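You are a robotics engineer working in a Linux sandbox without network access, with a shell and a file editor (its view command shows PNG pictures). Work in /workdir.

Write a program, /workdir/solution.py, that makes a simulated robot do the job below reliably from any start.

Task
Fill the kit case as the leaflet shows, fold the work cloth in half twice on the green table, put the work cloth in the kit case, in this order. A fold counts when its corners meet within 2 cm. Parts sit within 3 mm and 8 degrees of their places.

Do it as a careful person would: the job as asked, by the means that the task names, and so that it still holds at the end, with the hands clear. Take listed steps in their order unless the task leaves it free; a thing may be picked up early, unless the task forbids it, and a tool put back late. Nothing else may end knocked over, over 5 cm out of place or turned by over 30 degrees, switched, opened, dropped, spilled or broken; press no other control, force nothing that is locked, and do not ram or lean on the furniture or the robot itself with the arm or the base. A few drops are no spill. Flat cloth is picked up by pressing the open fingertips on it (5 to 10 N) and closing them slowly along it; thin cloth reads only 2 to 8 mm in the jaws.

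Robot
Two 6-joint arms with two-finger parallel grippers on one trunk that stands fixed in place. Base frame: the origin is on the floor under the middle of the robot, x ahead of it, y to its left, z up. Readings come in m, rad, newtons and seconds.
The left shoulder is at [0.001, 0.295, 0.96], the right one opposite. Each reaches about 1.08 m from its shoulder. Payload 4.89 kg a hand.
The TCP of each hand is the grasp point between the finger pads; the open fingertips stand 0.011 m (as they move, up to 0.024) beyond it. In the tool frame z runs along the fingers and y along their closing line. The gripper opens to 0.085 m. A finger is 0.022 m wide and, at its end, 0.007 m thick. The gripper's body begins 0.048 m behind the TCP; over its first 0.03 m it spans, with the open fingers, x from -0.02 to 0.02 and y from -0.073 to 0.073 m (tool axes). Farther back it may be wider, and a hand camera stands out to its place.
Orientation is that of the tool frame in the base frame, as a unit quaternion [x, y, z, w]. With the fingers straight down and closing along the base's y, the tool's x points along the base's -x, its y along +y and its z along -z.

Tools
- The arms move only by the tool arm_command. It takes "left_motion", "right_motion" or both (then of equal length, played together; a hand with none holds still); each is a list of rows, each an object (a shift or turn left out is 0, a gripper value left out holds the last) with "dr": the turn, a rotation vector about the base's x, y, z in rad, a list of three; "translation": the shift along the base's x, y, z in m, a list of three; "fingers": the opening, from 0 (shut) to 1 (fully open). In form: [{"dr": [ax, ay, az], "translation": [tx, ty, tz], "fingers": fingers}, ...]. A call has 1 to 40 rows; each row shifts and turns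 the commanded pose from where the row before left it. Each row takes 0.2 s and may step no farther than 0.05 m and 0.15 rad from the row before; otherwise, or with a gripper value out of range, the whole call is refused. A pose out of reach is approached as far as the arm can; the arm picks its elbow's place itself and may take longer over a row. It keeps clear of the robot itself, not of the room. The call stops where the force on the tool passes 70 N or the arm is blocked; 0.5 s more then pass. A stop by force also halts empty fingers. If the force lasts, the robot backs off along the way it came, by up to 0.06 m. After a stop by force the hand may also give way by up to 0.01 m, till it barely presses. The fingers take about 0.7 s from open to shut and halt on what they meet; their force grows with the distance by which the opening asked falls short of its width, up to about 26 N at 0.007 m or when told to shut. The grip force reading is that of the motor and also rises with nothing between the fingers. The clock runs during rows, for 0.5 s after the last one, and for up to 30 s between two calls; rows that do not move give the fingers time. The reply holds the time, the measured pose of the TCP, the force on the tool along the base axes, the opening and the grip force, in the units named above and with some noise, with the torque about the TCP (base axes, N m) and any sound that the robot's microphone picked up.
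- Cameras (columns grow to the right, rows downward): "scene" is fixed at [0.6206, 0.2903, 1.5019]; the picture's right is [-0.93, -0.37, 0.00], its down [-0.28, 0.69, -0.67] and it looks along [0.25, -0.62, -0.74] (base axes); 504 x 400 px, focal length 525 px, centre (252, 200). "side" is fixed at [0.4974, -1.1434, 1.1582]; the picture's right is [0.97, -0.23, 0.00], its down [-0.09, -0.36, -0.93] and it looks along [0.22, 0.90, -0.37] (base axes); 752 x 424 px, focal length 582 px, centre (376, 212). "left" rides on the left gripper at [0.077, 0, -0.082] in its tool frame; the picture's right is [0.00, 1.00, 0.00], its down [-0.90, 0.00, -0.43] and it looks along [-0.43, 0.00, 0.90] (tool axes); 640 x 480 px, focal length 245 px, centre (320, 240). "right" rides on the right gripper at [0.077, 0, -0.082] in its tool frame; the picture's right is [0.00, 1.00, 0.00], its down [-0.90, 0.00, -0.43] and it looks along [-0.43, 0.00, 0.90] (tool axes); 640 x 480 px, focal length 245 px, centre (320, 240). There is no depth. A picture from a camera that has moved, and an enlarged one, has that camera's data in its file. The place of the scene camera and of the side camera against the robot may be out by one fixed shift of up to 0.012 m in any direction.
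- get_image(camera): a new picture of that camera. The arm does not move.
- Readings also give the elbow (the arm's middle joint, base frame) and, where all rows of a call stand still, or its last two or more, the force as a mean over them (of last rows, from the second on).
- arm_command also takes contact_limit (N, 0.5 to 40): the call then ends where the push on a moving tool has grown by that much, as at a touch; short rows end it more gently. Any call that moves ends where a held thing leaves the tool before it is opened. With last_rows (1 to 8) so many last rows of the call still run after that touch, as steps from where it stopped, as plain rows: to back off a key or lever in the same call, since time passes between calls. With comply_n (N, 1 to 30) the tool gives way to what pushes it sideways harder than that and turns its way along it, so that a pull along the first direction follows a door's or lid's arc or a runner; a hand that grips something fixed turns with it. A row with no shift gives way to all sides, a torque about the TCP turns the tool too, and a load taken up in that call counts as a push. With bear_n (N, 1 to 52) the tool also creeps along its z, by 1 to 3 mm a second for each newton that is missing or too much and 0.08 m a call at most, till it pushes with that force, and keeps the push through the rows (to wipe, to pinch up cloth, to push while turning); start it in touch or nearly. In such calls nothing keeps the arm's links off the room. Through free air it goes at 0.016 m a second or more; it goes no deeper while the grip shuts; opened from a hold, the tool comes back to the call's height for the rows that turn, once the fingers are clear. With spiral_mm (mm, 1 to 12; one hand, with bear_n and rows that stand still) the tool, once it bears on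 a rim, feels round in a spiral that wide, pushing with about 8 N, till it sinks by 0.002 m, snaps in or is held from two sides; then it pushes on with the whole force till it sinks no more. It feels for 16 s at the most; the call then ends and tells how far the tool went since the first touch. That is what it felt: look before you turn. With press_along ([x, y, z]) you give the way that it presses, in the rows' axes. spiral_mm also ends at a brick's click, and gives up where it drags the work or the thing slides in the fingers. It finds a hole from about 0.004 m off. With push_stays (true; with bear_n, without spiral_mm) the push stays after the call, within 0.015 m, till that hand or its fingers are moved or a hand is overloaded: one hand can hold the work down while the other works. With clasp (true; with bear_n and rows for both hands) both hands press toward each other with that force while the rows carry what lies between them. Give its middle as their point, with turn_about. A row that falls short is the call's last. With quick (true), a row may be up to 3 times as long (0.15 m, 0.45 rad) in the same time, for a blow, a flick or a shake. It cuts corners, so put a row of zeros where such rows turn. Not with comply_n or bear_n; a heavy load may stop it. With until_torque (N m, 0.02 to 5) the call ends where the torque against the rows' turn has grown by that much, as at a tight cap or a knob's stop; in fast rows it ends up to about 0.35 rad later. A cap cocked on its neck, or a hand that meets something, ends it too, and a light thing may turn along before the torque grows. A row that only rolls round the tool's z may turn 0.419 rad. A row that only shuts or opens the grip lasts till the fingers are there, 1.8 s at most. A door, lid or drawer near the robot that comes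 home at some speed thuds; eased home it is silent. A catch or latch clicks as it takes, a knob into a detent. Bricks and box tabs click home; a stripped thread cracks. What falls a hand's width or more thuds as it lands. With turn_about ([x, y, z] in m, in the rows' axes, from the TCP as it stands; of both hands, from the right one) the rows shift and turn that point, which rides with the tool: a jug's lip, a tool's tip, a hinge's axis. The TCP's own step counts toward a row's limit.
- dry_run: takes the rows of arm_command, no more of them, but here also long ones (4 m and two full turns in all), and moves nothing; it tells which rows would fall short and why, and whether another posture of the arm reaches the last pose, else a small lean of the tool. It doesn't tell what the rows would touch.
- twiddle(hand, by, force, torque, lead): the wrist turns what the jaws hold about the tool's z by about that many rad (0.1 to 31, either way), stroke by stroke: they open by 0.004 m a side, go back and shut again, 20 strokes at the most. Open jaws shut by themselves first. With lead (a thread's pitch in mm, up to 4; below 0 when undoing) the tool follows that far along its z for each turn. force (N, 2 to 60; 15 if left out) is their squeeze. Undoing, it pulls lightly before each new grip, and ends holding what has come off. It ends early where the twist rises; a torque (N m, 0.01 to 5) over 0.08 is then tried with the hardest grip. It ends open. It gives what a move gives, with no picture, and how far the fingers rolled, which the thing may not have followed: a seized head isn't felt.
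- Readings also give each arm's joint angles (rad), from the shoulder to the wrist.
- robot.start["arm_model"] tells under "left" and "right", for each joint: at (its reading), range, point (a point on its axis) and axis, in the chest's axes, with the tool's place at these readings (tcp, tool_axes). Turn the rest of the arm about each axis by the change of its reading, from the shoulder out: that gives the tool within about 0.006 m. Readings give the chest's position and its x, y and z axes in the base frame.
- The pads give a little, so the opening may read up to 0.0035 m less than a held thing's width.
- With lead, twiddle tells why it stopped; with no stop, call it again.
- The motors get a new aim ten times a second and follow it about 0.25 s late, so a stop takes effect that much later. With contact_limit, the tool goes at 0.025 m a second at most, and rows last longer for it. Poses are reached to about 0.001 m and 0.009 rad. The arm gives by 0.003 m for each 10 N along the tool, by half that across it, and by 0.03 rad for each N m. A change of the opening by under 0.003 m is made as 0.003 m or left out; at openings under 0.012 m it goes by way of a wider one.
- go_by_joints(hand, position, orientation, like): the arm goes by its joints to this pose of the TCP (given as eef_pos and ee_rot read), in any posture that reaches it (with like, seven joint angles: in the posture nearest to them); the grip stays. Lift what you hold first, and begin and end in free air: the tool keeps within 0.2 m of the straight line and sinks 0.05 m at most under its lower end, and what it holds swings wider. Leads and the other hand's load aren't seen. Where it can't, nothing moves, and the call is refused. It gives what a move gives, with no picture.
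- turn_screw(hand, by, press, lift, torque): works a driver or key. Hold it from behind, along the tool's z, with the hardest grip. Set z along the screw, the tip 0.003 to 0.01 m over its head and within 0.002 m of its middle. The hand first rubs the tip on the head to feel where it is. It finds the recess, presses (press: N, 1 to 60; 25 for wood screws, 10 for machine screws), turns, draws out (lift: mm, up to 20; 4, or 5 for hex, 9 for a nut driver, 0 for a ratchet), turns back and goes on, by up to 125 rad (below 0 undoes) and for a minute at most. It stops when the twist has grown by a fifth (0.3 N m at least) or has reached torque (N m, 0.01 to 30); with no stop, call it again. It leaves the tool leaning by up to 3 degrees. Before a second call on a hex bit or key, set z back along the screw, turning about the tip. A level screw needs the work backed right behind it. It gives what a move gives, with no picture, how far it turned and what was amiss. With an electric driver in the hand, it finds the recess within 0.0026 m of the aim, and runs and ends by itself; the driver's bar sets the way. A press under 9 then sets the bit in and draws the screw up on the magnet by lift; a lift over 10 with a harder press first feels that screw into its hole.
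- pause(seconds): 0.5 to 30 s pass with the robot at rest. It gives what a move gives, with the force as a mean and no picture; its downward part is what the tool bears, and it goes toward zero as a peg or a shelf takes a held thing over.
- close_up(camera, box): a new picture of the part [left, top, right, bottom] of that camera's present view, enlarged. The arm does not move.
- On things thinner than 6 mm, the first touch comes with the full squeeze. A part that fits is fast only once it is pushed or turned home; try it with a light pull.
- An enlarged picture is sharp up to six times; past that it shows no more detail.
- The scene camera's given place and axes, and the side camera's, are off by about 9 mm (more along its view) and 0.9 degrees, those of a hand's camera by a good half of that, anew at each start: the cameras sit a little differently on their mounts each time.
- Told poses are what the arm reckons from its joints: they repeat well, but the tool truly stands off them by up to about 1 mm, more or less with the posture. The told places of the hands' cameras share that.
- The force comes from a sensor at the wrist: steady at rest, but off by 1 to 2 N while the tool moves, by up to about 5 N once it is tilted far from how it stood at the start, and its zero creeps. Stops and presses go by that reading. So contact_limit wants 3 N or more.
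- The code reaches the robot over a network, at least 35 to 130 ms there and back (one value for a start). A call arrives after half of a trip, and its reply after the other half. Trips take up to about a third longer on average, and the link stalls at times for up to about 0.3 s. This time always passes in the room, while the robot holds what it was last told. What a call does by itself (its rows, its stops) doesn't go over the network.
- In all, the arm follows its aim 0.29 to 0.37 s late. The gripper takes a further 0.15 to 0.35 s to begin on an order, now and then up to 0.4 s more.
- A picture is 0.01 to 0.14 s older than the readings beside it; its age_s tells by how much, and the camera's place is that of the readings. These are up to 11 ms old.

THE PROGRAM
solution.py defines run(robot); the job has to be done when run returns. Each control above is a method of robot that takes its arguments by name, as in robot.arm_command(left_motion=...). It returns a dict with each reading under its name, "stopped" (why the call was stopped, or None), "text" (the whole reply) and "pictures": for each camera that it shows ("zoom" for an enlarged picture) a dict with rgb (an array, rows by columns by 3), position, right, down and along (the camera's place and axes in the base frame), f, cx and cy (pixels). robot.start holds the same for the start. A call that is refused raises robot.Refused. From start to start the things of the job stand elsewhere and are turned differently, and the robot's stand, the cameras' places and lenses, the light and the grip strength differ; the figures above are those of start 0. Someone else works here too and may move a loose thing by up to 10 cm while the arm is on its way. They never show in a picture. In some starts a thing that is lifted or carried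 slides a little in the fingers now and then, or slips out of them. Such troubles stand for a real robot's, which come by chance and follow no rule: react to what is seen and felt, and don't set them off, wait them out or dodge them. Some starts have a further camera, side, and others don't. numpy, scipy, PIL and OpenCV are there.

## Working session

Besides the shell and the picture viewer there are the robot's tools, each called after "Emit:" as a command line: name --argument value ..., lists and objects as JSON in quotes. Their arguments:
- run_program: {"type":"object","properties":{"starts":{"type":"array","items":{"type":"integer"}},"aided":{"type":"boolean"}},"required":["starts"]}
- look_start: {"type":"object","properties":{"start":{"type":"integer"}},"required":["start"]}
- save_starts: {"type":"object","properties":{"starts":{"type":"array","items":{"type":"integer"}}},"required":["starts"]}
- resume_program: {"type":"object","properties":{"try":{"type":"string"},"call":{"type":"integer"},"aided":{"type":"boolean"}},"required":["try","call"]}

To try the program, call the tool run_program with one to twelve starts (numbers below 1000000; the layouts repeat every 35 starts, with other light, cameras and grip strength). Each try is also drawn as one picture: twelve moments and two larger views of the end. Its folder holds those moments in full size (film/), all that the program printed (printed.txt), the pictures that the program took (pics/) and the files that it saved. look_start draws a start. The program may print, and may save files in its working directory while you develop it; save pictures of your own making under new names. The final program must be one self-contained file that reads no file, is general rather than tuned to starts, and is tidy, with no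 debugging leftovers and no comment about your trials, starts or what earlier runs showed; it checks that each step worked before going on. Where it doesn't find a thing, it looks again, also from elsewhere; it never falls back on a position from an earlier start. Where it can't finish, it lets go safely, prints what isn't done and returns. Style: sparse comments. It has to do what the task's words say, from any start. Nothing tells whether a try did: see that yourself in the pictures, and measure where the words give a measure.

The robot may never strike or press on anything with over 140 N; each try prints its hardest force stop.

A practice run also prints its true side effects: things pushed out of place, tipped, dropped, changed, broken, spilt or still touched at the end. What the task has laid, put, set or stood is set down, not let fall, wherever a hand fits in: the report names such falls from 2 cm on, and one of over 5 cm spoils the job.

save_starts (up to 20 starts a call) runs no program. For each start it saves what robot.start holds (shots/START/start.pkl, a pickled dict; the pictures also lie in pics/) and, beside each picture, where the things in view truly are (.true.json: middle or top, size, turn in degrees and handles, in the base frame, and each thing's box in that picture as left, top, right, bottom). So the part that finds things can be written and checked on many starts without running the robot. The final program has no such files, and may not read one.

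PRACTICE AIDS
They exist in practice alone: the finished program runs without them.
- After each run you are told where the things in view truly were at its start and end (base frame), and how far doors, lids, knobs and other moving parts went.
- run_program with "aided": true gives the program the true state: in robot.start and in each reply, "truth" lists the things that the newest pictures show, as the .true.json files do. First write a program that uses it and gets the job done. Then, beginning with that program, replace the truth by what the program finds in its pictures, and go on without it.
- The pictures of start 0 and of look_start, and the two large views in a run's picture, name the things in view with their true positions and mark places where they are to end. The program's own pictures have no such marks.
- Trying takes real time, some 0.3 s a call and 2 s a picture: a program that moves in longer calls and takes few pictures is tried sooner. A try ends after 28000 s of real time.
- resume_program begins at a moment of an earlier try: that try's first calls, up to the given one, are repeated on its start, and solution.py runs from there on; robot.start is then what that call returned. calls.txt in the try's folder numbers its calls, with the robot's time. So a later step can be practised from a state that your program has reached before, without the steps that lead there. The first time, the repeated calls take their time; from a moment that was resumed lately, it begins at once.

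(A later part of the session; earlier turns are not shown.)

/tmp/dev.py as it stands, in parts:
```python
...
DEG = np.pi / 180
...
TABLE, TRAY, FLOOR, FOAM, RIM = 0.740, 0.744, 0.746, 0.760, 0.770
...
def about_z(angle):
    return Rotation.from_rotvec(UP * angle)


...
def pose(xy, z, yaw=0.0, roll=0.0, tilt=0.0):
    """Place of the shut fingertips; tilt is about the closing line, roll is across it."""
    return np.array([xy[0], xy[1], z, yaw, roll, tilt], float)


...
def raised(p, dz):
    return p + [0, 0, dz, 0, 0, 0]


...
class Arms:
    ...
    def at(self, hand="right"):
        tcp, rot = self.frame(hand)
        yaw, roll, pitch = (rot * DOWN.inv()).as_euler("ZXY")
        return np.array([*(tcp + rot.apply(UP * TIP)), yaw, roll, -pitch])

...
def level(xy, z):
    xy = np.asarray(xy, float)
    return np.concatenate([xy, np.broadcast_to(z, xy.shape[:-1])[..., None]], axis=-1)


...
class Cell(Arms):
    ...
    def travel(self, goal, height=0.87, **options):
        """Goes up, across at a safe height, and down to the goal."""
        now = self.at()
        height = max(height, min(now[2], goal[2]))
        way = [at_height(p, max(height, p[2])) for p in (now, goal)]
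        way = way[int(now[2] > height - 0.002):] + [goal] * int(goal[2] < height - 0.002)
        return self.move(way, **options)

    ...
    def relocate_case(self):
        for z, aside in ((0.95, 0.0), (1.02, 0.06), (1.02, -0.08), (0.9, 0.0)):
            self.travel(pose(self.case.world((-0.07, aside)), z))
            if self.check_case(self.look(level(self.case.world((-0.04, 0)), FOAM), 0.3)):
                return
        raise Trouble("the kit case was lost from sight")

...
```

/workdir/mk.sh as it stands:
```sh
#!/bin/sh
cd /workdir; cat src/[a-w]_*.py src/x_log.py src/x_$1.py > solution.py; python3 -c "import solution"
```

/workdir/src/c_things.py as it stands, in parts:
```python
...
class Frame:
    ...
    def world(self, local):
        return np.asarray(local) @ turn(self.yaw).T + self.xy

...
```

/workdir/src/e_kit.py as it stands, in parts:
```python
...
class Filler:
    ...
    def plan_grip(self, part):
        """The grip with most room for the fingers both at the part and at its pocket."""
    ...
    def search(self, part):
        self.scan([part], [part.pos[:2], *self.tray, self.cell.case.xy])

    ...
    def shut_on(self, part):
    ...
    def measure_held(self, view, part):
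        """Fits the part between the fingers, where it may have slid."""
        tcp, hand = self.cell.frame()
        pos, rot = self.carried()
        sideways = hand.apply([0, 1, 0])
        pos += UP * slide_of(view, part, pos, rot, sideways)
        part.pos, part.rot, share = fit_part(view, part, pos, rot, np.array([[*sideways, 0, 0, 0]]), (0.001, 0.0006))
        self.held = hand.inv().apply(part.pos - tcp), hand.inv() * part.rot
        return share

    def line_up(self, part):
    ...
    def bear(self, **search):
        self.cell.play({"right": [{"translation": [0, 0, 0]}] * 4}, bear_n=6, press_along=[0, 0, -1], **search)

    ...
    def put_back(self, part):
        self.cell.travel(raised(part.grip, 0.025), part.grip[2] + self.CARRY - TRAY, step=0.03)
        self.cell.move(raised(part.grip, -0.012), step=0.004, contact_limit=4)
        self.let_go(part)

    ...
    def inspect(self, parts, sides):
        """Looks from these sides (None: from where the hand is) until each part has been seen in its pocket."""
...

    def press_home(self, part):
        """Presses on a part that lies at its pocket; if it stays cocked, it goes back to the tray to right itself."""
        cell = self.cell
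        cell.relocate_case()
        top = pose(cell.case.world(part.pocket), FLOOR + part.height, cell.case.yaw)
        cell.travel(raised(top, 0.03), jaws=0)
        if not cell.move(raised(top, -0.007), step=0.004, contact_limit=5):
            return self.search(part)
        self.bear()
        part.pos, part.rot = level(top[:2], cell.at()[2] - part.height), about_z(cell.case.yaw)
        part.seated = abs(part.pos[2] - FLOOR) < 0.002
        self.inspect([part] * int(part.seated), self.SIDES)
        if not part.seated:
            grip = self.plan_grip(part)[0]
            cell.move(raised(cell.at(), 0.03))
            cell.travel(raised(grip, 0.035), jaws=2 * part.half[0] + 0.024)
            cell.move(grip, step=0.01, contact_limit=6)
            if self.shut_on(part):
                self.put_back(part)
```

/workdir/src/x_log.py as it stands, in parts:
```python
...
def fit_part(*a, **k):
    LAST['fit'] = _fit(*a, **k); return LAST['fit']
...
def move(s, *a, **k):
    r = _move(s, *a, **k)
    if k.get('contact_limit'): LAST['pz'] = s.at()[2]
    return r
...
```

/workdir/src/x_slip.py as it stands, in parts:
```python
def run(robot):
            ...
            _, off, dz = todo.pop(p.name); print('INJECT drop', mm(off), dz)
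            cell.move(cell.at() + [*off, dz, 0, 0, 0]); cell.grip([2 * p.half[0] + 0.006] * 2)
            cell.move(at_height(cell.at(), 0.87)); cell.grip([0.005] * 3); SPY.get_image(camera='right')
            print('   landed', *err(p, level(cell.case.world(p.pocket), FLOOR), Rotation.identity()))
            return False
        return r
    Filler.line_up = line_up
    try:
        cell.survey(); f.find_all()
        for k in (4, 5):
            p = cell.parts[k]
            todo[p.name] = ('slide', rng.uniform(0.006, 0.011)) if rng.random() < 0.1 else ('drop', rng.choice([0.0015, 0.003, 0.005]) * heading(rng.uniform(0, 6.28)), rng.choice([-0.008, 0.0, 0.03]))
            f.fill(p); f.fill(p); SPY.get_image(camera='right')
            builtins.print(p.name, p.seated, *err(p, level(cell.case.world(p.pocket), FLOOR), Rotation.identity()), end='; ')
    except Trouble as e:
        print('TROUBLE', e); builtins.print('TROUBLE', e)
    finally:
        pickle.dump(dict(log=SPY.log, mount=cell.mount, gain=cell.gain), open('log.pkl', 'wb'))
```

```bash
cd /workdir && cat src/f_fold.py; ls runs | tail -20; cat chk.py
```

```text
def hand_gap(p, width, obstacles):
    """Least distance to the points from the gripper's thin linkage, its core, the box on its back and its camera."""
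    x, y, z = attitude(p).inv().apply(obstacles - p[:3]).T
    finger = width / 2 + 0.013
    links = np.interp(-z, [0.04, 0.046, 0.1, 0.125], [finger, finger + 0.017, 0.069, 0.038])
    core = [np.interp(-z, [0.04, 0.06, 0.12, 0.125], half)
            for half in ([0.011, 0.02, 0.02, 0.038], [finger, finger, 0.03, 0.038])]
    solids = ([abs(x) - 0.0135, abs(y) - links, z], [abs(x) - core[0], abs(y) - core[1], z],
              [abs(x + 0.042) - 0.012, abs(y) - 0.02, abs(z + 0.127) - 0.021],
              [abs(x - 0.075) - 0.028, abs(y) - 0.024, abs(z + 0.115) - 0.022])
    return min(np.max(gaps, axis=0).min() for gaps in solids)


class Stance:
    """The hands' poses for the first fold; far is where the cloth's ends are to land, in the cloth's frame."""

    SPOTS = {"left": 0.102, "right": -0.102}
    BIAS = {"left": 0.002, "right": -0.002}
    LIFT = [(-0.01, 0.14, 35), (0, 0.13, 40)]
    LAY = [(-0.02, 0.105, 40), (-0.06, 0.08, 45), (-0.11, 0.045, 50), (-0.14, 0.022, 50)]
    LEAVE = [(-0.17, 0.04, 45), (-0.18, 0.10, 30), (-0.17, 0.15, 20)]

    def __init__(self, frame, lean, more, far):
        self.frame, self.lean, self.more, self.far = frame, lean, more, far

    def hands(self, x, z, roll):
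        """Both hands on a line across the cloth, each with its lower fingertip corner over its spot."""
        leans = self.lean + self.more * np.clip((z - 0.03) / 0.07, 0, 1), 0.0
        return {hand: pose(self.frame.world((self.far + x, spot - 0.011 * np.cos(t) * np.sign(t))),
                           TABLE + z + 0.011 * np.sin(t), self.frame.yaw + np.pi / 2, -roll * DEG, -t)
                for (hand, spot), t in zip(self.SPOTS.items(), leans)}

    def path(self, points):
        return {hand: [self.hands(*p)[hand] for p in points] for hand in self.SPOTS}

    def centre_on(self, cloth):
        left, right = (cloth.world(cloth.halfway(y) + [self.BIAS[hand], 0]) for hand, y in self.SPOTS.items())
        self.frame = Frame((left + right) / 2, -np.arctan2(*(left - right)))


class Folder:
    """Folds the cloth twice and lays it in the bay."""

    SIZES = [(0.26, 0.26), (0.26, 0.128), (0.126, 0.128)]
    PINCH, SCOOP = 0.03, 0.08
    APPROACH = [(0.06, 0.03, 42), (0.055, -0.042, 47), (0.008, -0.042, 50), (0.006, 0.004, 50)]
    ARC = [(-0.95, 0.035, 47), (-0.7, 0.062, 25), (-0.2, 0.072, -5), (0.35, 0.058, -32), (0.75, 0.035, -40),
           (1, 0.018, -40)]
    HOIST = [(0.005, 0.035, 5), (0.04, 0.1, 25), (0.08, 0.165, 30)]
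    DRAPE = [(0.085, 0.125), (0.078, 0.1), (0.052, 0.075), (0.022, 0.045), (0, 0.022)]

    def __init__(self, cell):
        self.cell = cell
        self.cloth, self.edges = None, None
        self.folds, self.stowed = 0, False
        self.juts = {1: 0.028, 2: 0.032}

    def run(self):
        """Each round takes the step that the cloth's outline calls for, so a step that failed comes again."""
        self.survey()
        for _ in range(10):
            self.lay_out()
            self.folds = self.count_folds()
            (self.first_fold, self.second_fold, self.stow)[self.folds]()
            if self.stowed:
                return
        raise Trouble("the cloth could not be handled")

    def count_folds(self):
        cloth = self.cloth
        if cloth.size[1] > 1.5 * cloth.size[0]:
            cloth = self.cloth = cloth.turned(np.pi / 2)
        for folds, size in enumerate(self.SIZES):
            if np.abs(cloth.size - size).max() < 0.02:
                return folds
        raise Trouble("the cloth lies askew or rumpled")

    def survey(self):
        cell = self.cell
        for aside, height in ((-0.2, 0.42), (-0.3, 0.44), (-0.1, 0.4)):
            view = cell.overlook(cell.case.world((-0.02, aside)), 0.6, height)
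            self.edges = table_edges(view, cell.case)
            if self.edges is not None and cell.check_case(view):
                self.cloth = find_cloth(view, cell.case.world((0, -0.3)), 0.4, 0.0, self.edges, TABLE + 0.002)
                if self.cloth:
                    return
        raise Trouble("the cloth was not found")

    def see(self):
        """The cloth as it shows from above, in a frame turned about as it is thought to be."""
        xy, best = self.cloth.xy, None
        for half, height in ((0.27, 0.36), (0.4, 0.42), (0.55, 0.44)):
            view = self.cell.overlook(np.maximum(xy, self.edges + 0.1), half, height)
            seen = find_cloth(view, xy, half, self.cloth.yaw, self.edges, TABLE + 0.002)
            if seen:
                xy, best = seen.xy, seen
                if np.all((seen.world(seen.outline[~seen.sure]) - self.edges).min(axis=1) < 0.006):
                    break
        if not best:
            raise Trouble("the cloth was lost from sight")
        return best

    def obstacles(self):
        rim = self.cell.case.world(rectangle(Case.HALF, 60)[0])
        return np.vstack([level(rim, RIM)] + [part.body() for part in self.cell.parts])

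    def unmoved(self):
        return self.cloth.agreement(self.cell.look(), self.edges) > 0.9

    def shove(self, goal, spot=(0, 0), top=TABLE):
        """Presses the open fingers on that spot of the cloth and slides it into the given frame."""
        cell, frames = self.cell, (self.cloth, goal)
        twist = np.pi / 2 * np.round((self.cloth.yaw + goal.yaw) / np.pi)
        tilts = [cell.reaching(f.world(spot), (top, top + 0.06), f.yaw - twist) for f in frames]
        if None in tilts:
            raise Trouble("the cloth is out of reach")
        z = top + 0.011 * np.sin(max(tilts)) - tip_rise(JAW)
        start, end = (pose(f.world(spot), z, f.yaw - twist, 0, max(tilts)) for f in frames)
        cell.travel(raised(start, 0.025), jaws=JAW)
        if not self.unmoved():
            return
        self.touch("right", start)
        rows = cell.plan({"right": [at_height(end, cell.at()[2])]}, 0.015, 0.08)["right"]
        cell.play({"right": [{"translation": [0, 0, 0]}] * 2 + rows}, bear_n=4, press_along=[0, 0, -1])
        cell.move(raised(cell.at(), 0.06))
        self.cloth.xy, self.cloth.yaw = goal.xy, goal.yaw

    def touch(self, hand, goal):
        if not self.cell.move(**{hand: raised(goal, -0.012)}, contact_limit=3.5):
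            raise Trouble("the table was not felt under the cloth")

    def bring(self, goal, spot=(0, 0)):
        """Slides the cloth until it is seen to lie in this frame."""
        for leeway in (0.005, 0.007, 0.009, 0.012, 0.015):
            if max(*np.abs(goal.local(self.cloth.xy)), 0.115 * abs(self.cloth.yaw - goal.yaw)) < leeway:
                return
            self.shove(goal, spot)
            if not self.cloth.follow(self.see()):
                self.lay_out()
        raise Trouble("the cloth could not be slid into place")

    def lay_out(self):
        """Brings the cloth wholly on the table and takes its outline."""
        for _ in range(4):
            self.cloth = self.see()
            if self.cloth.whole:
                return
            middle = self.edges[0] + 0.2, (self.obstacles()[:, 1].min() + self.edges[1]) / 2
            self.shove(Frame(middle, self.cloth.yaw - wrap(self.cloth.yaw, np.pi / 2)))
        raise Trouble("the cloth could not be laid out")

    def stance(self):
        """Where to fold: the left hand has to reach over the case, for which the cloth may hang over the edge."""
        case, obstacles, options = self.cell.case, self.obstacles(), []
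        for hang, yaw, gap in product(np.arange(0, 0.101, 0.02), (0.0, np.clip(case.yaw, -0.15, 0.15)),
                                      (0.012, 0.022, 0.035, 0.05)):
            frame = Frame((self.edges[0] + 0.135 - hang, case.xy[1] - 0.2), yaw)
            beside = frame.local(obstacles)
            frame.xy = frame.world((0, beside[beside[:, 0] < 0.16, 1].min() - gap - 0.13))
            far = max(0.055, self.edges[0] + 0.14 - frame.xy[0])
            over = self.edges[1] + 0.02 - frame.world((0, Stance.SPOTS["right"]))[1]
            for lean, more in product(np.arange(25, 46, 5) * DEG, (0, 10 * DEG)):
                stance = Stance(frame, lean, more, far)
                poses = [stance.hands(*p)["left"] for p in ((-far, 0, 0), *Stance.LIFT, *Stance.LAY[::3])]
                excess = max(stretch("left", p) for p in poses) - 0.803
                room = min(hand_gap(p, self.PINCH, obstacles) for p in (poses[0], poses[-1]))
                flaws = sum(max(0, v) for v in (excess, 0.008 - room, over))
                options.append((hang / 0.08 + (lean + more / 2) / (20 * DEG) - 4 * gap + 200 * flaws, stance))
        return min(options, key=lambda o: o[0])[1]

    def sharpen(self):
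        """Measures the cloth from close by; says whether it still lies as it did."""
        cell, cloth = self.cell, self.cloth
        before = cloth.xy
        cell.travel(pose(cloth.world((0, 0.07)), TABLE + 0.1, cloth.yaw + np.pi / 2), jaws=self.PINCH)
        seen = find_cloth(cell.look(), cloth.xy, 0.2, cloth.yaw, self.edges, TABLE + 0.0015)
        return bool(seen) and cloth.follow(seen) and np.linalg.norm(cloth.xy - before) < 0.006

    def first_fold(self):
        """Both hands pinch the midline, lift it until the halves hang together and lay it towards the robot."""
        cell = self.cell
        stance = self.stance()
        goal, far, lean = stance.frame, stance.far, stance.lean
        self.bring(goal, (max(-0.025, self.edges[0] + 0.035 - min(goal.xy[0], self.cloth.xy[0])), 0))
        if not self.sharpen():
            return
        cloth = self.cloth
        stance.centre_on(cloth)
        down = stance.hands(-far, 0, 0)
        cell.move(down["right"] + [0, -0.03, 0.12, 0, 0, 0])
        cell.move(left=[pose((0.45, 0.0), 1.0, 0, 0, -lean / 2), down["left"] + [-0.06, 0.075, 0.19, -0.5, 0, 0]],
                  jaws=self.PINCH, slack=0.03)
        cell.move(**stance.path([(-far, 0.08, 0), (-far, 0.012, 0)]))
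        cell.move(**stance.path([(-far, 0.006, 0)]))
        if self.pinch(down) and self.carry(stance.path([(-far, 0.06, 10), *Stance.LIFT]), 0.02):
            self.carry(stance.path(Stance.LAY), 0.012)
            self.release(down, -1, 4)
            cell.move(**stance.path(Stance.LEAVE), step=0.015)
            cloth.xy, cloth.yaw = cloth.world((far - 0.09, 0)), cloth.yaw + np.pi / 2
        else:
            cell.move(**stance.path([(-far, 0.008, 0)]), step=0.012)
            cell.grip([self.PINCH], down)
            cell.move(**stance.path([(-far, 0.15, 0)]))
        cell.move(left=[pose((0.5, -0.1), 1.0, 1.0, 0, -lean / 2), Cell.PARK],
                  right=[pose(cell.at()[:2], 0.92, 0.9), pose(cell.at()[:2] + [0.05, 0], 0.98)], jaws=JAW)

    def empty(self, hands):
        return [hand for hand in hands if self.cell.width(hand) < 0.0008]

    def pinch(self, spots):
        """Presses the fingertips on the cloth and shuts them along it; a hand that missed tries again."""
        cell, hands = self.cell, list(spots)
        widths = [self.PINCH] * 2 + list(np.linspace(self.PINCH, 0, 9)) + [0] * 4
        for force in (7, 8.5, 10):
            for hand in hands:
                self.touch(hand, raised(spots[hand], -tip_rise(self.PINCH)))
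            if cell.grip(widths, hands, bear_n=force, press_along=[0, 0, -1]):
                cell.grip([0] * 5, hands, bear_n=force, press_along=[0, 0, -1])
            hands = self.empty(spots)
            if not hands:
                return True
            cell.move(**{hand: raised(spots[hand], 0.008) for hand in hands})
            cell.grip([self.PINCH], hands)
        return False

    def carry(self, paths, step):
        """Goes through the poses, also after a stop on the way; says whether the cloth is still held."""
        for _ in range(3):
            if not self.cell.move(**paths, step=step) or self.empty(paths):
                break
            nearest = np.argmin([self.cell.miss("right", p) for p in paths["right"]])
            paths = {hand: path[nearest:] for hand, path in paths.items()}
        return not self.empty(paths)

    def release(self, hands, upper, steps):
        """Opens the leaning fingers while the lower one stays where it is."""
        shift = attitude(self.cell.at()).apply([0, 0.003 * upper, 0]).tolist()
        rows = [{"fingers": 0.1 * (k + 1), "translation": shift} for k in range(steps)]
        self.cell.play({hand: rows + [{"fingers": 0.1 * steps}] * 2 for hand in hands})

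    def beside(self, x, tilt, out, z, roll, width=SCOOP):
        """The pose with the lower fingertip this far out from the table's side and above its top."""
        p = pose((x, self.edges[1] - out), TABLE + z, 0, roll * DEG, tilt)
        p[:3] += attitude(p).apply([0, width / 2, tip_rise(width)])
        return p

    def reaches(self, x, tilt):
        return all(stretch("right", self.beside(x, tilt, *p)) < 0.79 for p in self.APPROACH)

    def scoop(self, x, tilt=0.0):
        """Takes what juts over the table's side by its faces, the lower finger coming up from below."""
        cell = self.cell

        def set_jaws(widths, last):
            rows = cell.plan({"right": [self.beside(x, tilt, *self.APPROACH[-1], w) for w in widths]})["right"]
            rows = [{**row, "fingers": w / JAW} for row, w in zip(rows, widths)]
            if cell.play({"right": rows + [{"fingers": last / JAW}] * 3}):
                cell.move(self.beside(x, tilt, *self.APPROACH[-1], widths[-1]), jaws=last)

        way = [self.beside(x, tilt, *p) for p in self.APPROACH]
        cell.travel(way[0], jaws=self.SCOOP)
        if not self.unmoved():
            return False
        cell.move(way[1:], step=0.01)
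        set_jaws(np.linspace(self.SCOOP, 0.004, 11)[1:], 0)
        # Too thick a grip means that a drooping layer was turned under; with less overhang it droops less.
        if cell.width() > 0.0015 + 0.0028 * self.folds and self.juts[self.folds] > 0.026:
            self.juts[self.folds] -= 0.004
        elif not self.empty(["right"]):
            return True
        set_jaws(np.linspace(0.004, self.SCOOP, 11)[1:], self.SCOOP)
        cell.move(way[-2::-1], step=0.01)
        return False

    def withdraw(self, side):
        p, way = self.cell.at(), side * heading(self.cell.at()[3] + np.pi / 2)
        self.cell.move([p + [*way * 0.03, 0.016, 0, 0, 0], p + [*way * 0.042, 0.06, 0, side * 20 * DEG, 0]], step=0.012)

    def berth(self):
        """The x for the second fold, and the hand's tilt, that keep the hand in reach and clear of the case."""
        obstacles, options = self.obstacles(), []
        for x, tilt in product(self.edges[0] + np.arange(0.14, 0.281, 0.02), np.arange(0, 21, 5) * DEG):
            if self.reaches(x + 0.012, tilt):
                room = min(hand_gap(pose((x, self.edges[1] + y), TABLE + z, 0, -40 * DEG, tilt), 0.026, obstacles)
                           for y, z in ((0.23, 0.02), (0.255, 0.04)))
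                options.append((min(room, 0.02) - 0.03 * tilt - 0.02 * abs(x - self.edges[0] - 0.22), x, tilt))
        if not options:
            raise Trouble("the table's side is out of reach")
        return max(options)[1:]

    def second_fold(self):
        """The right hand takes the strip's end at the table's side and carries it over to the other end."""
        cell = self.cell
        x, tilt = self.berth()
        self.bring(Frame((x, self.edges[1] + self.cloth.size[0] / 2 - self.juts[1]), np.pi / 2))
        cloth = self.cloth
        if not self.scoop(cloth.world((cloth.corners[0] + cloth.corners[3]) / 2)[0], tilt):
            return
        start = cloth.local(cell.at())
        middle = (cloth.corners[0, 0] + cloth.corners[1, 0]) / 2
        radius = middle - start[0] - 0.004
        arc = [pose(cloth.world((middle + radius * u, start[1])), TABLE + z, cloth.yaw - np.pi / 2, roll * DEG, tilt)
               for u, z, roll in self.ARC]
        if self.carry({"right": arc}, 0.012):
            cloth.xy = cloth.world((0.065, 0))
        self.release(["right"], -1, 3)
        self.withdraw(1)

    def drape(self):
        case = self.cell.case
        return [pose(case.world(Case.BAY + [-0.015, y - 0.032]), FLOOR + z, case.yaw, 45 * DEG) for y, z in self.DRAPE]

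    def stow(self):
        """Takes the packet by its four open corners, and drapes it into the bay."""
        cell = self.cell
        x = next((x for x in self.edges[0] + np.arange(0.2, 0.1, -0.01) if self.reaches(x, 0.0)), self.edges[0] + 0.1)
        self.bring(Frame((x + 0.01, self.edges[1] + self.cloth.size[0] / 2 - self.juts[2]), -np.pi / 2))
        if not self.scoop(self.cloth.world((self.cloth.size[0] / 2, -0.015))[0]):
            return
        lift = [cell.at() + [0, y, z, 0, -roll * DEG, 0] for y, z, roll in self.HOIST]
        if not (self.carry({"right": lift}, 0.015) and self.carry({"right": [raised(self.drape()[0], 0.04)]}, 0.02)):
            return
        if not cell.check_case(cell.look(level(cell.case.xy, FOAM), 0.3)):
            self.carry({"right": [raised(self.drape()[0], 0.12)]}, 0.02)
            cell.check_case(cell.look(level(cell.case.xy, FOAM), 0.4))
        self.carry({"right": [raised(self.drape()[0], 0.04), *self.drape()]}, 0.012)
        self.release(["right"], 1, 3)
        self.withdraw(-1)
        self.stowed = self.in_bay()

    def in_bay(self):
        """Looks at the packet in the bay, and slides it off a wall that it rests on."""
        cell = self.cell
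        for _ in range(3):
            view = cell.overlook(cell.case.world(Case.BAY), 0.2, 0.3)
            cell.check_case(view)
            bay = Frame(cell.case.world(Case.BAY), cell.case.yaw)
            seen = find_cloth(view, bay.xy, 0.17, bay.yaw, self.edges, FLOOR + 0.006)
            if not seen or np.any(np.abs(bay.local(seen.xy)) > Case.BAY_HALF):
                return False
            self.cloth = seen
            inside = np.all(np.abs(bay.local(seen.world(seen.outline))) < Case.BAY_HALF + 0.003)
            if np.prod(cv2.minAreaRect(seen.outline.astype(np.float32))[1]) > (0.14 if inside else 0.16) ** 2:
                raise Trouble("the cloth lies in the case with its corners apart")
            if inside:
                return True
            self.shove(bay, seen.local(bay.xy) / 2, FLOOR)
        raise Trouble("the cloth rests on the wall of its bay")
071_start140
071_start141
071_start142
071_start143
071_start144
071_start145
072_start140
073_start140
074_start1
074_start2
074_start3
074_start4
074_start5
074_start6
075_start1
075_start3
075_start4
075_start5
075_start6
075_start7
import numpy as np, sys
# per line: start, case x y yaw, amber, rose, mint, blue, tin, needle, glue, wax (x y), 4 corners (x y z), cloth middle
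POCK=np.array([(-62,72),(-62,26),(-62,-26),(-62,-72),(-123,68),(-123,18),(-123,-18),(-123,-67)])
for l in sys.stdin:
    v=np.array(l.split(),float); c=v[1:3]; a=np.radians(v[3]+90); R=np.array([[np.cos(a),-np.sin(a)],[np.sin(a),np.cos(a)]])
    e=np.linalg.norm((v[4:20].reshape(-1,2)-c)@R-POCK,axis=1); C=v[20:32].reshape(4,3)
    print(int(v[0]),'parts max %.1f'%e.max(),'corners %.1f'%np.linalg.norm(C[:,None]-C,axis=2).max(),'cloth off bay middle',((v[32:34]-c)@R-[64,0]).round())
```

```bash
cd /workdir && for d in runs/075_start1 runs/075_start3 runs/075_start4; do echo == $d; ls $d; cut -c1-200 $d/dbg.txt | tail -60; done
```

```text
== runs/075_start1
calls.txt
dbg.txt
film
film.png
log.pkl
pics
printed.txt
solution.py
mount [-1.5 -0.9 -8. ] case [ 0.7804 -0.2665] -6.1
wax block [24]
   spot 0.03 True [-0.9  0.2  0. ] tilt 0
   confirm True [-1. -0.  0.] tilt 0 share 0.82
   shut True 23.9
  pick True w 23.9 [-0.2  0.  42.1] [5. 0. 0.] -90
   case True [-0.5  0.3] 0.03
   held 0.43 [-0.5  0.3 -0.7] tilt 0 w 23.9
INJECT drop [-0.7  5. ] 0.03
   landed [ 0.4  0.2 -7. ] tilt 29
   search [3.3 0.9] z -2.0 [ 3.8  0.7 -9. ] tilt 29
  place False
   case True [ 0.6 -0.3] -0.01
   [51] stop: touch [ 0.  -0.5  1.2] 
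   bear 43.4
inspect [52]
   shut True 23.9
   [58] stop: touch [ 0.  -0.3  1.1] 
   put back 11.3
  press False dz -5.1 [ -14. -300.    2.] tilt 0
wax block [60]
   spot 0.03 True [-0.5  0.3  0. ] tilt 0
   spot 0.03 True [-0.6  0.   0. ] tilt 0
   confirm True [-0.5  0.1  0. ] tilt 0 share 0.89
   shut True 23.9
  pick True w 23.9 [-0.1  0.  42.1] [6. 0. 0.] -90
   case True [-0.4  0.1] 0.01
   held 0.28 [ 0.2  0.6 -0. ] tilt 0 w 23.9
   [81] stop: touch [ 0.1 -0.5  1.2] 
   seat True [ 0.7 -0.1  0.1] [ 0.1 -0.5  1.2] calls 4
   case True [0.3 0.3] -0.01
   sits True [ 0.6 -0.1  0. ] 0.78 [-0.4  1.5  0. ] tilt 0
  place True
clasp tin [86]
   spot 0.03 True [ 0.6 -0.   0. ] tilt 0
   confirm True [ 0.6 -0.1  0. ] tilt 0 share 0.89
   shut True 41.8
  pick True w 41.8 [-0.1  0.  38.1] [95.  0.  0.] 90
   case True [ 0.8 -0.6] 0.02
   held 0.64 [ 0.3  0.2 -0.2] tilt 0 w 41.8
INJECT drop [2.8 0.9] 0.03
   landed [ 12.7  34.2 -16. ] tilt 180
Leaving the clasp tin for later: the clasp tin could not be found.
   case True [-0.6  0.2] -0.13
Leaving the clasp tin for later: the clasp tin could not be found.
== runs/075_start3
calls.txt
dbg.txt
film
film.png
log.pkl
pics
printed.txt
solution.py
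mount [ 1.4 -4.8 14.4] case [ 0.7903 -0.151 ] -5.5
wax block [24]
   spot 0.03 True [ 1.1 -0.2  0. ] tilt 0
   confirm True [ 0.8 -0.   0. ] tilt 0 share 0.96
   shut True 24.0
  pick True w 24.0 [ 0.3  0.  41.9] [-0.  0.  0.] -90
INJECT slide 0.009575536910906079
   case True [0.1 0. ] 0.08
   SLIDE -12.0
   held 0.33 [ 0.3 -1.  -1.3] tilt 0 w 23.2
   [45] stop: touch [0.1 0.1 0.7] 
   seat True [-0.1 -0.9 -1.5] [0.1 0.1 0.7] calls 4
   case True [ 0.5 -0.2] 0.04
   sits True [0.4 0.4 0. ] 0.85 [ 0.6 -0.   0. ] tilt 0
  place True
clasp tin [50]
   spot 0.03 True [ 1.2 -0.6  0. ] tilt 0
   confirm True [ 1.4 -0.8  0. ] tilt 0 share 0.78
   shut True 41.9
  pick True w 41.9 [-0.   0.  37.7] [90.  0.  0.] 90
   case True [-0.1  0.1] -0.08
   held 0.68 [ 1.4 -0.1  0. ] tilt 0 w 41.9
INJECT drop [-1.5 -4.8] -0.008
   landed [ 1.1 -2.4 -8. ] tilt 27
   search [2.2 6.9] z -2.0 [  3.9   4.3 -10. ] tilt 27
  place False
   case True [0.2 0.1] -0.07
   [77] stop: touch [0.  0.1 0.2] 
   bear 41.3
inspect [78]
   shut True 41.9
   [84] stop: touch [0.  0.1 1.1] 
   put back 9.2
  press False dz -8.8 [  6.4 -92.3   2. ] tilt 0
clasp tin [86]
   spot 0.03 True [ 1.8 -0.7  0. ] tilt 0
   confirm True [ 1.9 -0.8  0. ] tilt 0 share 0.83
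   shut True 41.6
  pick True w 41.6 [ 0.3 -0.  48. ] [90.  0.  0.] 90
   case True [ 1.4 -0.5] -0.28
   held 0.36 [ 0.  -0.7 -0.4] tilt 0 w 41.6
   [104] stop: touch [-0.1  0.3  0.9] 
   seat True [-0.5  0.  -0.1] [-0.1  0.3  0.9] calls 4
   case True [0.1 0.3] -0.08
   sits True [0.8 0.  0. ] 0.68 [ 0.3 -0.3  0. ] tilt 0
  place True
== runs/075_start4
calls.txt
dbg.txt
film
film.png
log.pkl
pics
printed.txt
solution.py
  press False dz -3.6 [-3.3 -0.3 -7. ] tilt 51
   case True [5.8 0.3] 0.52
   [164] stop: touch [0.3 0.3 1.3] 
   bear 40.9
inspect [165]
   shut True 19.2
   [170] stop: stopped in row 2 (right hand): the held thing left the tool; the commanded pose is now the measured one [-0.1 -0.1 -0.2] 
   [171] stop: touch [-0.1  0.3  1.6] 
   put back 20.5
  press False dz 8.9 [-3.8 -1.3 -7. ] tilt 52
   case True [6.2 0.6] 0.51
   [178] stop: touch [ 0.  -0.2  1.2] 
   bear 41.1
inspect [179]
   shut True 18.9
   [184] stop: stopped in row 3 (right hand): the held thing left the tool; the commanded pose is now the measured one [ 0.5 -0.3 -0.2] 
   [185] stop: touch [0.4 0.7 1.1] 
   put back 20.9
  press False dz 9.1 [-3. -1. -7.] tilt 55
clasp tin [188]
   spot 0.03 True [ 0.1 -0.   0. ] tilt 0
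   spot 0.03 True [ 0.2 -0.   0. ] tilt 0
   confirm True [ 0.3 -0.7  0. ] tilt 0 share 0.72
   shut True 41.7
  pick True w 41.7 [ 0.6 -0.  37.5] [90.  0.  0.] 90
   case True [ 5.2 -0.2] 0.52
   held 0.71 [ 1.1 -0.9  0.1] tilt 0 w 41.7
INJECT drop [ 1.3 -2.7] -0.008
   landed [  3.1  -1.4 -10. ] tilt 41
Leaving the clasp tin for later: the clasp tin could not be found.
   case True [-0.1  0.3] -0.09
   [233] stop: touch [ 0.2 -0.1  0.9] 
   bear 48.7
inspect [234]
   shut False 56.4
  press False dz 2.7 [  1.2  -1.  -10. ] tilt 39
   case True [1.8 0.2] -0.14
   [245] stop: touch [0.6 0.1 1.4] 
   bear 48.2
inspect [246]
   shut False 56.4
  press False dz 2.4 [  0.2  -1.7 -10. ] tilt 36
   case True [ 2.6 -0.5] -0.29
   [257] stop: touch [ 0.4 -0.3  1.1] 
   bear 48.0
inspect [258]
   shut False 55.9
  press False dz 1.6 [  0.1  -2.1 -10. ] tilt 34
   case True [3.1 0.6] -0.32
   [269] stop: touch [0.3 0.  0.6] 
   bear 47.4
inspect [270]
   shut False 56.8
  press False dz 0.8 [ -0.5  -1.3 -10. ] tilt 33
   case True [ 3.2 -0.2] -0.41
   [281] stop: touch [-0.1 -0.8  0.8] 
   bear 47.3
inspect [282]
   shut False 55.9
  press False dz 1.5 [  0.2  -1.2 -10. ] tilt 35
```

```bash
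cd /workdir && python3 - <<'E'
p='src/e_kit.py'; s=open(p).read()
old=s[s.index("    def press_home"):]
new='''    def press_home(self, part):
        """Presses on a part that lies at its pocket, and takes it out again if it stays cocked."""
        cell = self.cell
        cell.relocate_case()
        top = pose(cell.case.world(part.pocket), FLOOR + part.height, cell.case.yaw)
        cell.travel(raised(top, 0.03), jaws=0)
        if not cell.move(raised(top, -0.007), step=0.004, contact_limit=5):
            return self.search(part)
        self.bear()
        part.pos, part.rot = level(top[:2], cell.at()[2] - part.height), about_z(cell.case.yaw)
        part.seated = abs(part.pos[2] - FLOOR) < 0.002
        self.inspect([part] * int(part.seated), self.SIDES)
        return None if part.seated else self.take_out(part)

    def take_out(self, part):
        """A cocked part fits the jaws only across its lean; set down on the tray, it rights itself."""
        cell, grip = self.cell, self.plan_grip(part)[0]
        cell.move(raised(cell.at(), 0.03))
        for yaw in np.array([90, 45, 0, -45]) * DEG if part.round else [grip[3]]:
            grip[3] = yaw
            cell.travel(raised(grip, 0.035), 0.83, jaws=2 * part.half[0] + 0.024)
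            cell.move(grip, step=0.01, contact_limit=6)
            if self.shut_on(part):
                return self.put_back(part)
        return None
'''
s=s.replace(old,new)
s=s.replace('''        part.pos, part.rot, share = fit_part(view, part, pos, rot, np.array([[*sideways, 0, 0, 0]]), (0.001, 0.0006))
        self.held = hand.inv().apply(part.pos - tcp), hand.inv() * part.rot
        return share
''','''        part.pos, part.rot, _ = fit_part(view, part, pos, rot, np.array([[*sideways, 0, 0, 0]]), (0.001, 0.0006))
        self.held = hand.inv().apply(part.pos - tcp), hand.inv() * part.rot
''')
open(p,'w').write(s)
E
cat src/x_log.py | sed -n 1,131p
```

```text
import pickle, time, builtins
def print(*a):
    with open('dbg.txt', 'a') as f: builtins.print(*a, file=f)
np.set_printoptions(suppress=True, linewidth=200)
NAMES = dict(zip([p.name for p in kit()], ['mint kit spool','rose kit spool','blue bead tube','amber bead tube','wax block','clasp tin','glue stick','needle case']))
class Spy:
    def __init__(s, robot):
        s.robot = robot; s.start = robot.start; s.Refused = robot.Refused; s.T = {}; s.log = []; s.take(robot.start); s.n = 0; s.last = robot.start; s.tag = ''; s.filler = None; s.trace = 0
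    def take(s, r):
        t = r.get('truth')
        if t:
            t = t['things'] if isinstance(t, dict) else t
            s.T.update({x['name'] + ('_top' if 'top' in x else ''): x for x in t})
    def __getattr__(s, name):
        def call(**kw):
            r = getattr(s.robot, name)(**kw); s.take(r); s.n += 1
            if 'right_eef_pos' in r: s.last = r
            if name in ('get_image', 'close_up'):
                s.log.append(dict(n=s.n, tag=s.tag, pic=list(r['pictures'].values())[0], T=dict(s.T), state={k: v for k, v in s.last.items() if k.startswith(('right_', 'left_'))}, held=getattr(SPY, 'filler', None) and SPY.filler.held, case=SPY.cell.case and (SPY.cell.case.xy, SPY.cell.case.yaw)))
            if name == 'arm_command' and (r['stopped'] or 'spiral_mm' in kw):
                print('   [%d] stop:' % s.n, 'touch' if 'changed by' in str(r['stopped']) else r['stopped'], np.round(r['right_contact_force'], 1), [l for l in r['text'].split('\n') if not l.startswith(('left', 'right', 'time', 'chest', 'truth', 'stopped'))] or '')
            return r
        return call
def hook(cls, name, after=None, before=None):
    old = getattr(cls, name)
    def new(self, *a, **k):
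        if before: before(self, *a, **k)
        r = old(self, *a, **k)
        if after: after(self, r, *a, **k)
        return r
    setattr(cls, name, new)
def mm(x): return np.round(np.array(x) * 1e3, 1)
def tru(part):
    t = SPY.T.get(NAMES[part.name]); return t
def err(part, pos, rot):
    t = tru(part)
    return (mm(pos + rot.apply(UP * part.height / 2) - t['centre']), 'tilt', t['tilt']) if t else ''
def settag(t): SPY.tag = t
hook(Cell, 'survey', lambda s, r: print('mount', mm(s.mount[:3]), 'case', s.case.xy.round(4), round(s.case.yaw / DEG, 1)))
hook(Cell, 'check_case', lambda s, r, v: print('   case', r, mm(s.case.world((-0.09, 0)) - s._c.world((-0.09, 0))), round((s.case.yaw - s._c.yaw) / DEG, 2)), lambda s, v: setattr(s, '_c', s.case))
hook(Filler, 'pick', lambda s, r, p: print('  pick', r, 'w', mm(s.cell.width()), *([mm(s.held[0]), np.round(p.grip[3:] / DEG), round(s.end / DEG)] if r else [])), lambda s, p: (print(p.name, '[%d]' % SPY.n), settag('pick ' + p.name)))
hook(Filler, 'spot', lambda s, r, p, span: print('   spot', span, r, *err(p, p.pos, p.rot)))
hook(Filler, 'place', lambda s, r, p: print('  place', p.seated), lambda s, p: settag('place ' + p.name))
def insp(s, r, view, part):
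    print('   held', round(r, 2), *err(part, part.pos, part.rot), 'w', mm(s.cell.width()))
hook(Filler, 'measure_held', insp, lambda s, *a: setattr(s, '_h', s.held))
hook(Filler, 'insert', lambda s, r, part, sp: print('   seat', r, mm(s.carried()[0] - level(s.cell.case.world(part.pocket), FLOOR)), s.cell.force().round(1), 'calls', SPY.n - s._n), lambda s, *a: setattr(s, '_n', SPY.n))
hook(Filler, 'sits', lambda s, r, v, p: print('   sits', r, mm(LAST['fit'][0] - p.pos), round(LAST['fit'][2], 2), *err(p, p.pos, p.rot)))
hook(Filler, 'confirm', lambda s, r, p: print('   confirm', r, *err(p, p.pos, p.rot), 'share', round(LAST['fit'][2], 2)))
LAST = {}
_fit = fit_part
def fit_part(*a, **k):
    LAST['fit'] = _fit(*a, **k); return LAST['fit']
def cl(tag, f=None):
    t = SPY.T.get('work cloth')
    if not t: return
    C = np.array(t.get('own_corners', t['corners'])); d = np.linalg.norm(C[:, None] - C, axis=2); iu = np.triu_indices(4, 1); ds = np.sort(d[iu])
    if f is not None: C = np.c_[f.local(C), C[:, 2] - TABLE]
    else: C = C - np.r_[C.mean(0)[:2], TABLE]
    print('  ', tag, 'pairs', np.round(ds * 1e3).astype(int).tolist(), np.round(C * 1e3).astype(int).tolist())
def sawn(s, r, *a, **k):
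    print('   see [%d]' % SPY.n, r.xy.round(3), round(r.yaw / DEG, 1), 'size', mm(r.size), 'area', round(0.0 * 1e4), r.whole, 'pred', mm(r.xy - s.cloth.xy), round((r.yaw - s.cloth.yaw) / DEG, 1)); cl('truth', r)
hook(Folder, 'see', sawn)
hook(Cloth, 'follow', lambda s, r, seen: (print('   follow', r, s.xy.round(3), round(s.yaw / DEG, 1)), cl('truth', s)))
hook(Folder, 'stance', lambda s, r: print('   stance', r.frame.xy.round(3), round(r.frame.yaw / DEG), 'lean', round(r.lean / DEG), round(r.more / DEG), round(r.far, 3), 'edges', s.edges.round(3)))
hook(Folder, 'pinch', lambda s, r, h, *a: print('   pinch [%d]' % SPY.n, r, [(mm(s.cell.width(x)).item(), s.cell.force(x)[2].round(1).item(), mm(s.cell.at(x)[2] - TABLE).item()) for x in h]))
hook(Folder, 'scoop', lambda s, r, x, *a: print('   pinch scoop [%d]' % SPY.n, r, mm(s.cell.width()), s.cell.force().round(1)))
for name in ('first_fold', 'second_fold', 'stow'):
    hook(Folder, name, None, lambda s, name=name: (print(name, '[%d]' % SPY.n), settag(name)))
def C3():
    t = SPY.T.get('work cloth'); return np.array(t['own_corners'])
def fold_before(s, *a):
    if 'work cloth' not in SPY.T: return
    LAST['C'] = C3(); LAST['F'] = Frame(s.cloth.xy, s.cloth.yaw); LAST['off'] = LAST['F'].local(LAST['C'])
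def fold_after(s, r, *a, **k):
    if 'C' not in LAST: return
    F = LAST['F']; B = F.local(LAST.pop('C')); A = F.local(C3()); far = B[:, 0] > 0
    P = C3(); d = np.linalg.norm(P[:, None] - P, axis=2)
    if np.ptp(B[:, 1]) > 0.2:
        e = [A[far & (B[:, 1] * k > 0)][0] - A[~far & (B[:, 1] * k > 0)][0] for k in (1, -1)]
        print('RES fold1 L', mm(e[0]).round(), 'R', mm(e[1]).round(), 'mid', mm(B.mean(0)).round(), 'size', mm(r.size).round(), round(0.0 * 1e4))
    elif np.ptp(B[:, 0]) > 0.2:
        print('RES fold2', mm(A[~far].mean(0) - A[far].mean(0)).round(), 'max', mm(d.max()).round(), 'mid', mm(B.mean(0)).round(), 'moved', mm(A[far].mean(0) - B[far].mean(0)).round(), 'size', mm(r.size).round(), round(0.0 * 1e4))
hook(Folder, 'see', fold_after)
hook(Folder, 'pinch', None, fold_before)
hook(Folder, 'scoop', None, fold_before)
def trace(s, tag='', pics=False):
    SPY.get_image(camera='right')
    if pics: SPY.get_image(camera='left')
    if pics and 'side' in SPY.start['pictures']:
        c = SPY.start['pictures']['side']; d = np.array([c['right'], c['down'], c['along']]) @ (s.at()[:3] + [0, 0.04, -0.03] - np.array(c['position'])); u, v = c['cx'] + c['f'] * d[0] / d[2], c['cy'] + c['f'] * d[1] / d[2]
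        u = np.clip(u, 100, 652); v = np.clip(v, 75, 349); SPY.close_up(camera='side', box=[int(u - 100), int(v - 75), int(u + 100), int(v + 75)])
    C = C3(); F = LAST['F']; B = LAST['off']; order = np.argsort(B[:, 0] // 0.5 * 10 + B[:, 1])
    print('TR', tag, np.round(np.c_[F.local(C), C[:, 2] - TABLE][order] * 1e3).astype(int).tolist(), mm(s.width()))
def finale(cell):
    t = SPY.T.get('work cloth')
    if t:
        P = C3(); print('RES end max', mm(np.linalg.norm(P[:, None] - P, axis=2).max()).round(), 'centre', mm(cell.case.local(np.array(t['centre'])) - Case.BAY).round(), 'z', mm(t['centre'][2] - FLOOR).round(), mm(P[:, 2] - FLOOR).round())
def where(s, *a):
    if 'work cloth' not in SPY.T: return
    C = C3()[:, :2]; d = C[3] - C[2]; yaw = -np.arctan2(*d) - np.arctan2(2.0, 260); F = Frame((C[2] + C[3]) / 2 - turn(yaw) @ [0.1313, -0.001], yaw)
    if abs(yaw) < 0.5: print('NOTE hands', [mm(F.local(s.cell.at(x))).tolist() for x in ('left', 'right')], 'bias', mm(Stance.BIAS['left']), Stance.SPOTS['left'])
hook(Folder, 'pinch', None, where)
hook(Folder, 'berth', lambda s, r: print('NOTE berth', round(r[0] - s.edges[0], 2), round(r[1] / DEG)))
hook(Folder, 'unmoved', lambda s, r, *a: (r or print('NOTE unmoved False')) and SPY.log[-1].update(cloth=dict(s.cloth.__dict__), edges=s.edges, tag='unmoved'))
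hook(Folder, 'in_bay', lambda s, r: print('RES bay', r, *([mm(s.cell.case.local(s.cloth.xy) - Case.BAY), mm(s.cloth.size)] if s.cloth else [])), lambda s: settag('bay'))
hook(Filler, 'inspect', None, lambda s, parts, sides: sides[0] is not None and (print('inspect [%d]' % SPY.n), settag('inspect')))
hook(Filler, 'line_up', lambda s, r, p: r or print('   line_up False'))
def score(cell):
    T = SPY.T
    if 'kit case' not in T: return
    t = T['kit case']; F = Case(t['centre'][:2], (t['yaw'] + 90) * DEG)
    print('RES parts', [(int(np.linalg.norm(F.local(T[NAMES[p.name]]['centre']) - p.pocket) * 1e3), int(round((T[NAMES[p.name]]['centre'][2] - p.height / 2 - FLOOR) * 1e3))) for p in cell.parts])
hook(Filler, 'press_home', lambda s, r, p: print('  press', p.seated, 'dz', mm(LAST.get('pz', 0) - FLOOR - p.height), *err(p, level(s.cell.case.world(p.pocket), FLOOR), Rotation.identity())), lambda s, p: settag('press ' + p.name))
_move = Arms.move
def move(s, *a, **k):
    r = _move(s, *a, **k)
    if k.get('contact_limit'): LAST['pz'] = s.at()[2]
    return r
Arms.move = move
_slide = slide_of
def slide_of(*a):
    r = _slide(*a)
    if r: print('   SLIDE', mm(r))
    return r
hook(Filler, 'search', lambda s, r, p: print('   search', mm(s.cell.case.local(p.pos) - p.pocket), 'z', mm(p.pos[2] - FLOOR), *err(p, p.pos, p.rot)))
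hook(Filler, 'bear', lambda s, r, **k: LAST.update(pz=s.cell.at()[2]) or print('   bear', mm(s.cell.at()[2] - FLOOR)))
hook(Filler, 'shut_on', lambda s, r, p: print('   shut', r, mm(s.cell.width())))
hook(Filler, 'put_back', lambda s, r, p: print('   put back', mm(p.pos[2] - TRAY)))
```

```bash
cd /workdir && sed -i "s/print('   held', round(r, 2), /print('   held', round(LAST['fit'][2], 2), /" src/x_log.py && sed -i "s/for k in (4, 5):/for k in (5,):/; s/if rng.random() < 0.1 else/if rng.random() < 0.0 else/; s/rng.choice(\[-0.008, 0.0, 0.03\])/rng.choice([-0.008, 0.0])/" src/x_slip.py && sed -i "s/cell.survey(); f.find_all()/cell.survey(); f.find_all(); [f.fill(q) for q in cell.parts[3:4]]/" src/x_slip.py && ./mk.sh slip && tail -12 solution.py
```

```text
    Filler.line_up = line_up
    try:
        cell.survey(); f.find_all(); [f.fill(q) for q in cell.parts[3:4]]
        for k in (5,):
            p = cell.parts[k]
            todo[p.name] = ('slide', rng.uniform(0.006, 0.011)) if rng.random() < 0.0 else ('drop', rng.choice([0.0015, 0.003, 0.005]) * heading(rng.uniform(0, 6.28)), rng.choice([-0.008, 0.0]))
            f.fill(p); f.fill(p); SPY.get_image(camera='right')
            builtins.print(p.name, p.seated, *err(p, level(cell.case.world(p.pocket), FLOOR), Rotation.identity()), end='; ')
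    except Trouble as e:
        print('TROUBLE', e); builtins.print('TROUBLE', e)
    finally:
        pickle.dump(dict(log=SPY.log, mount=cell.mount, gain=cell.gain), open('log.pkl', 'wb'))
```

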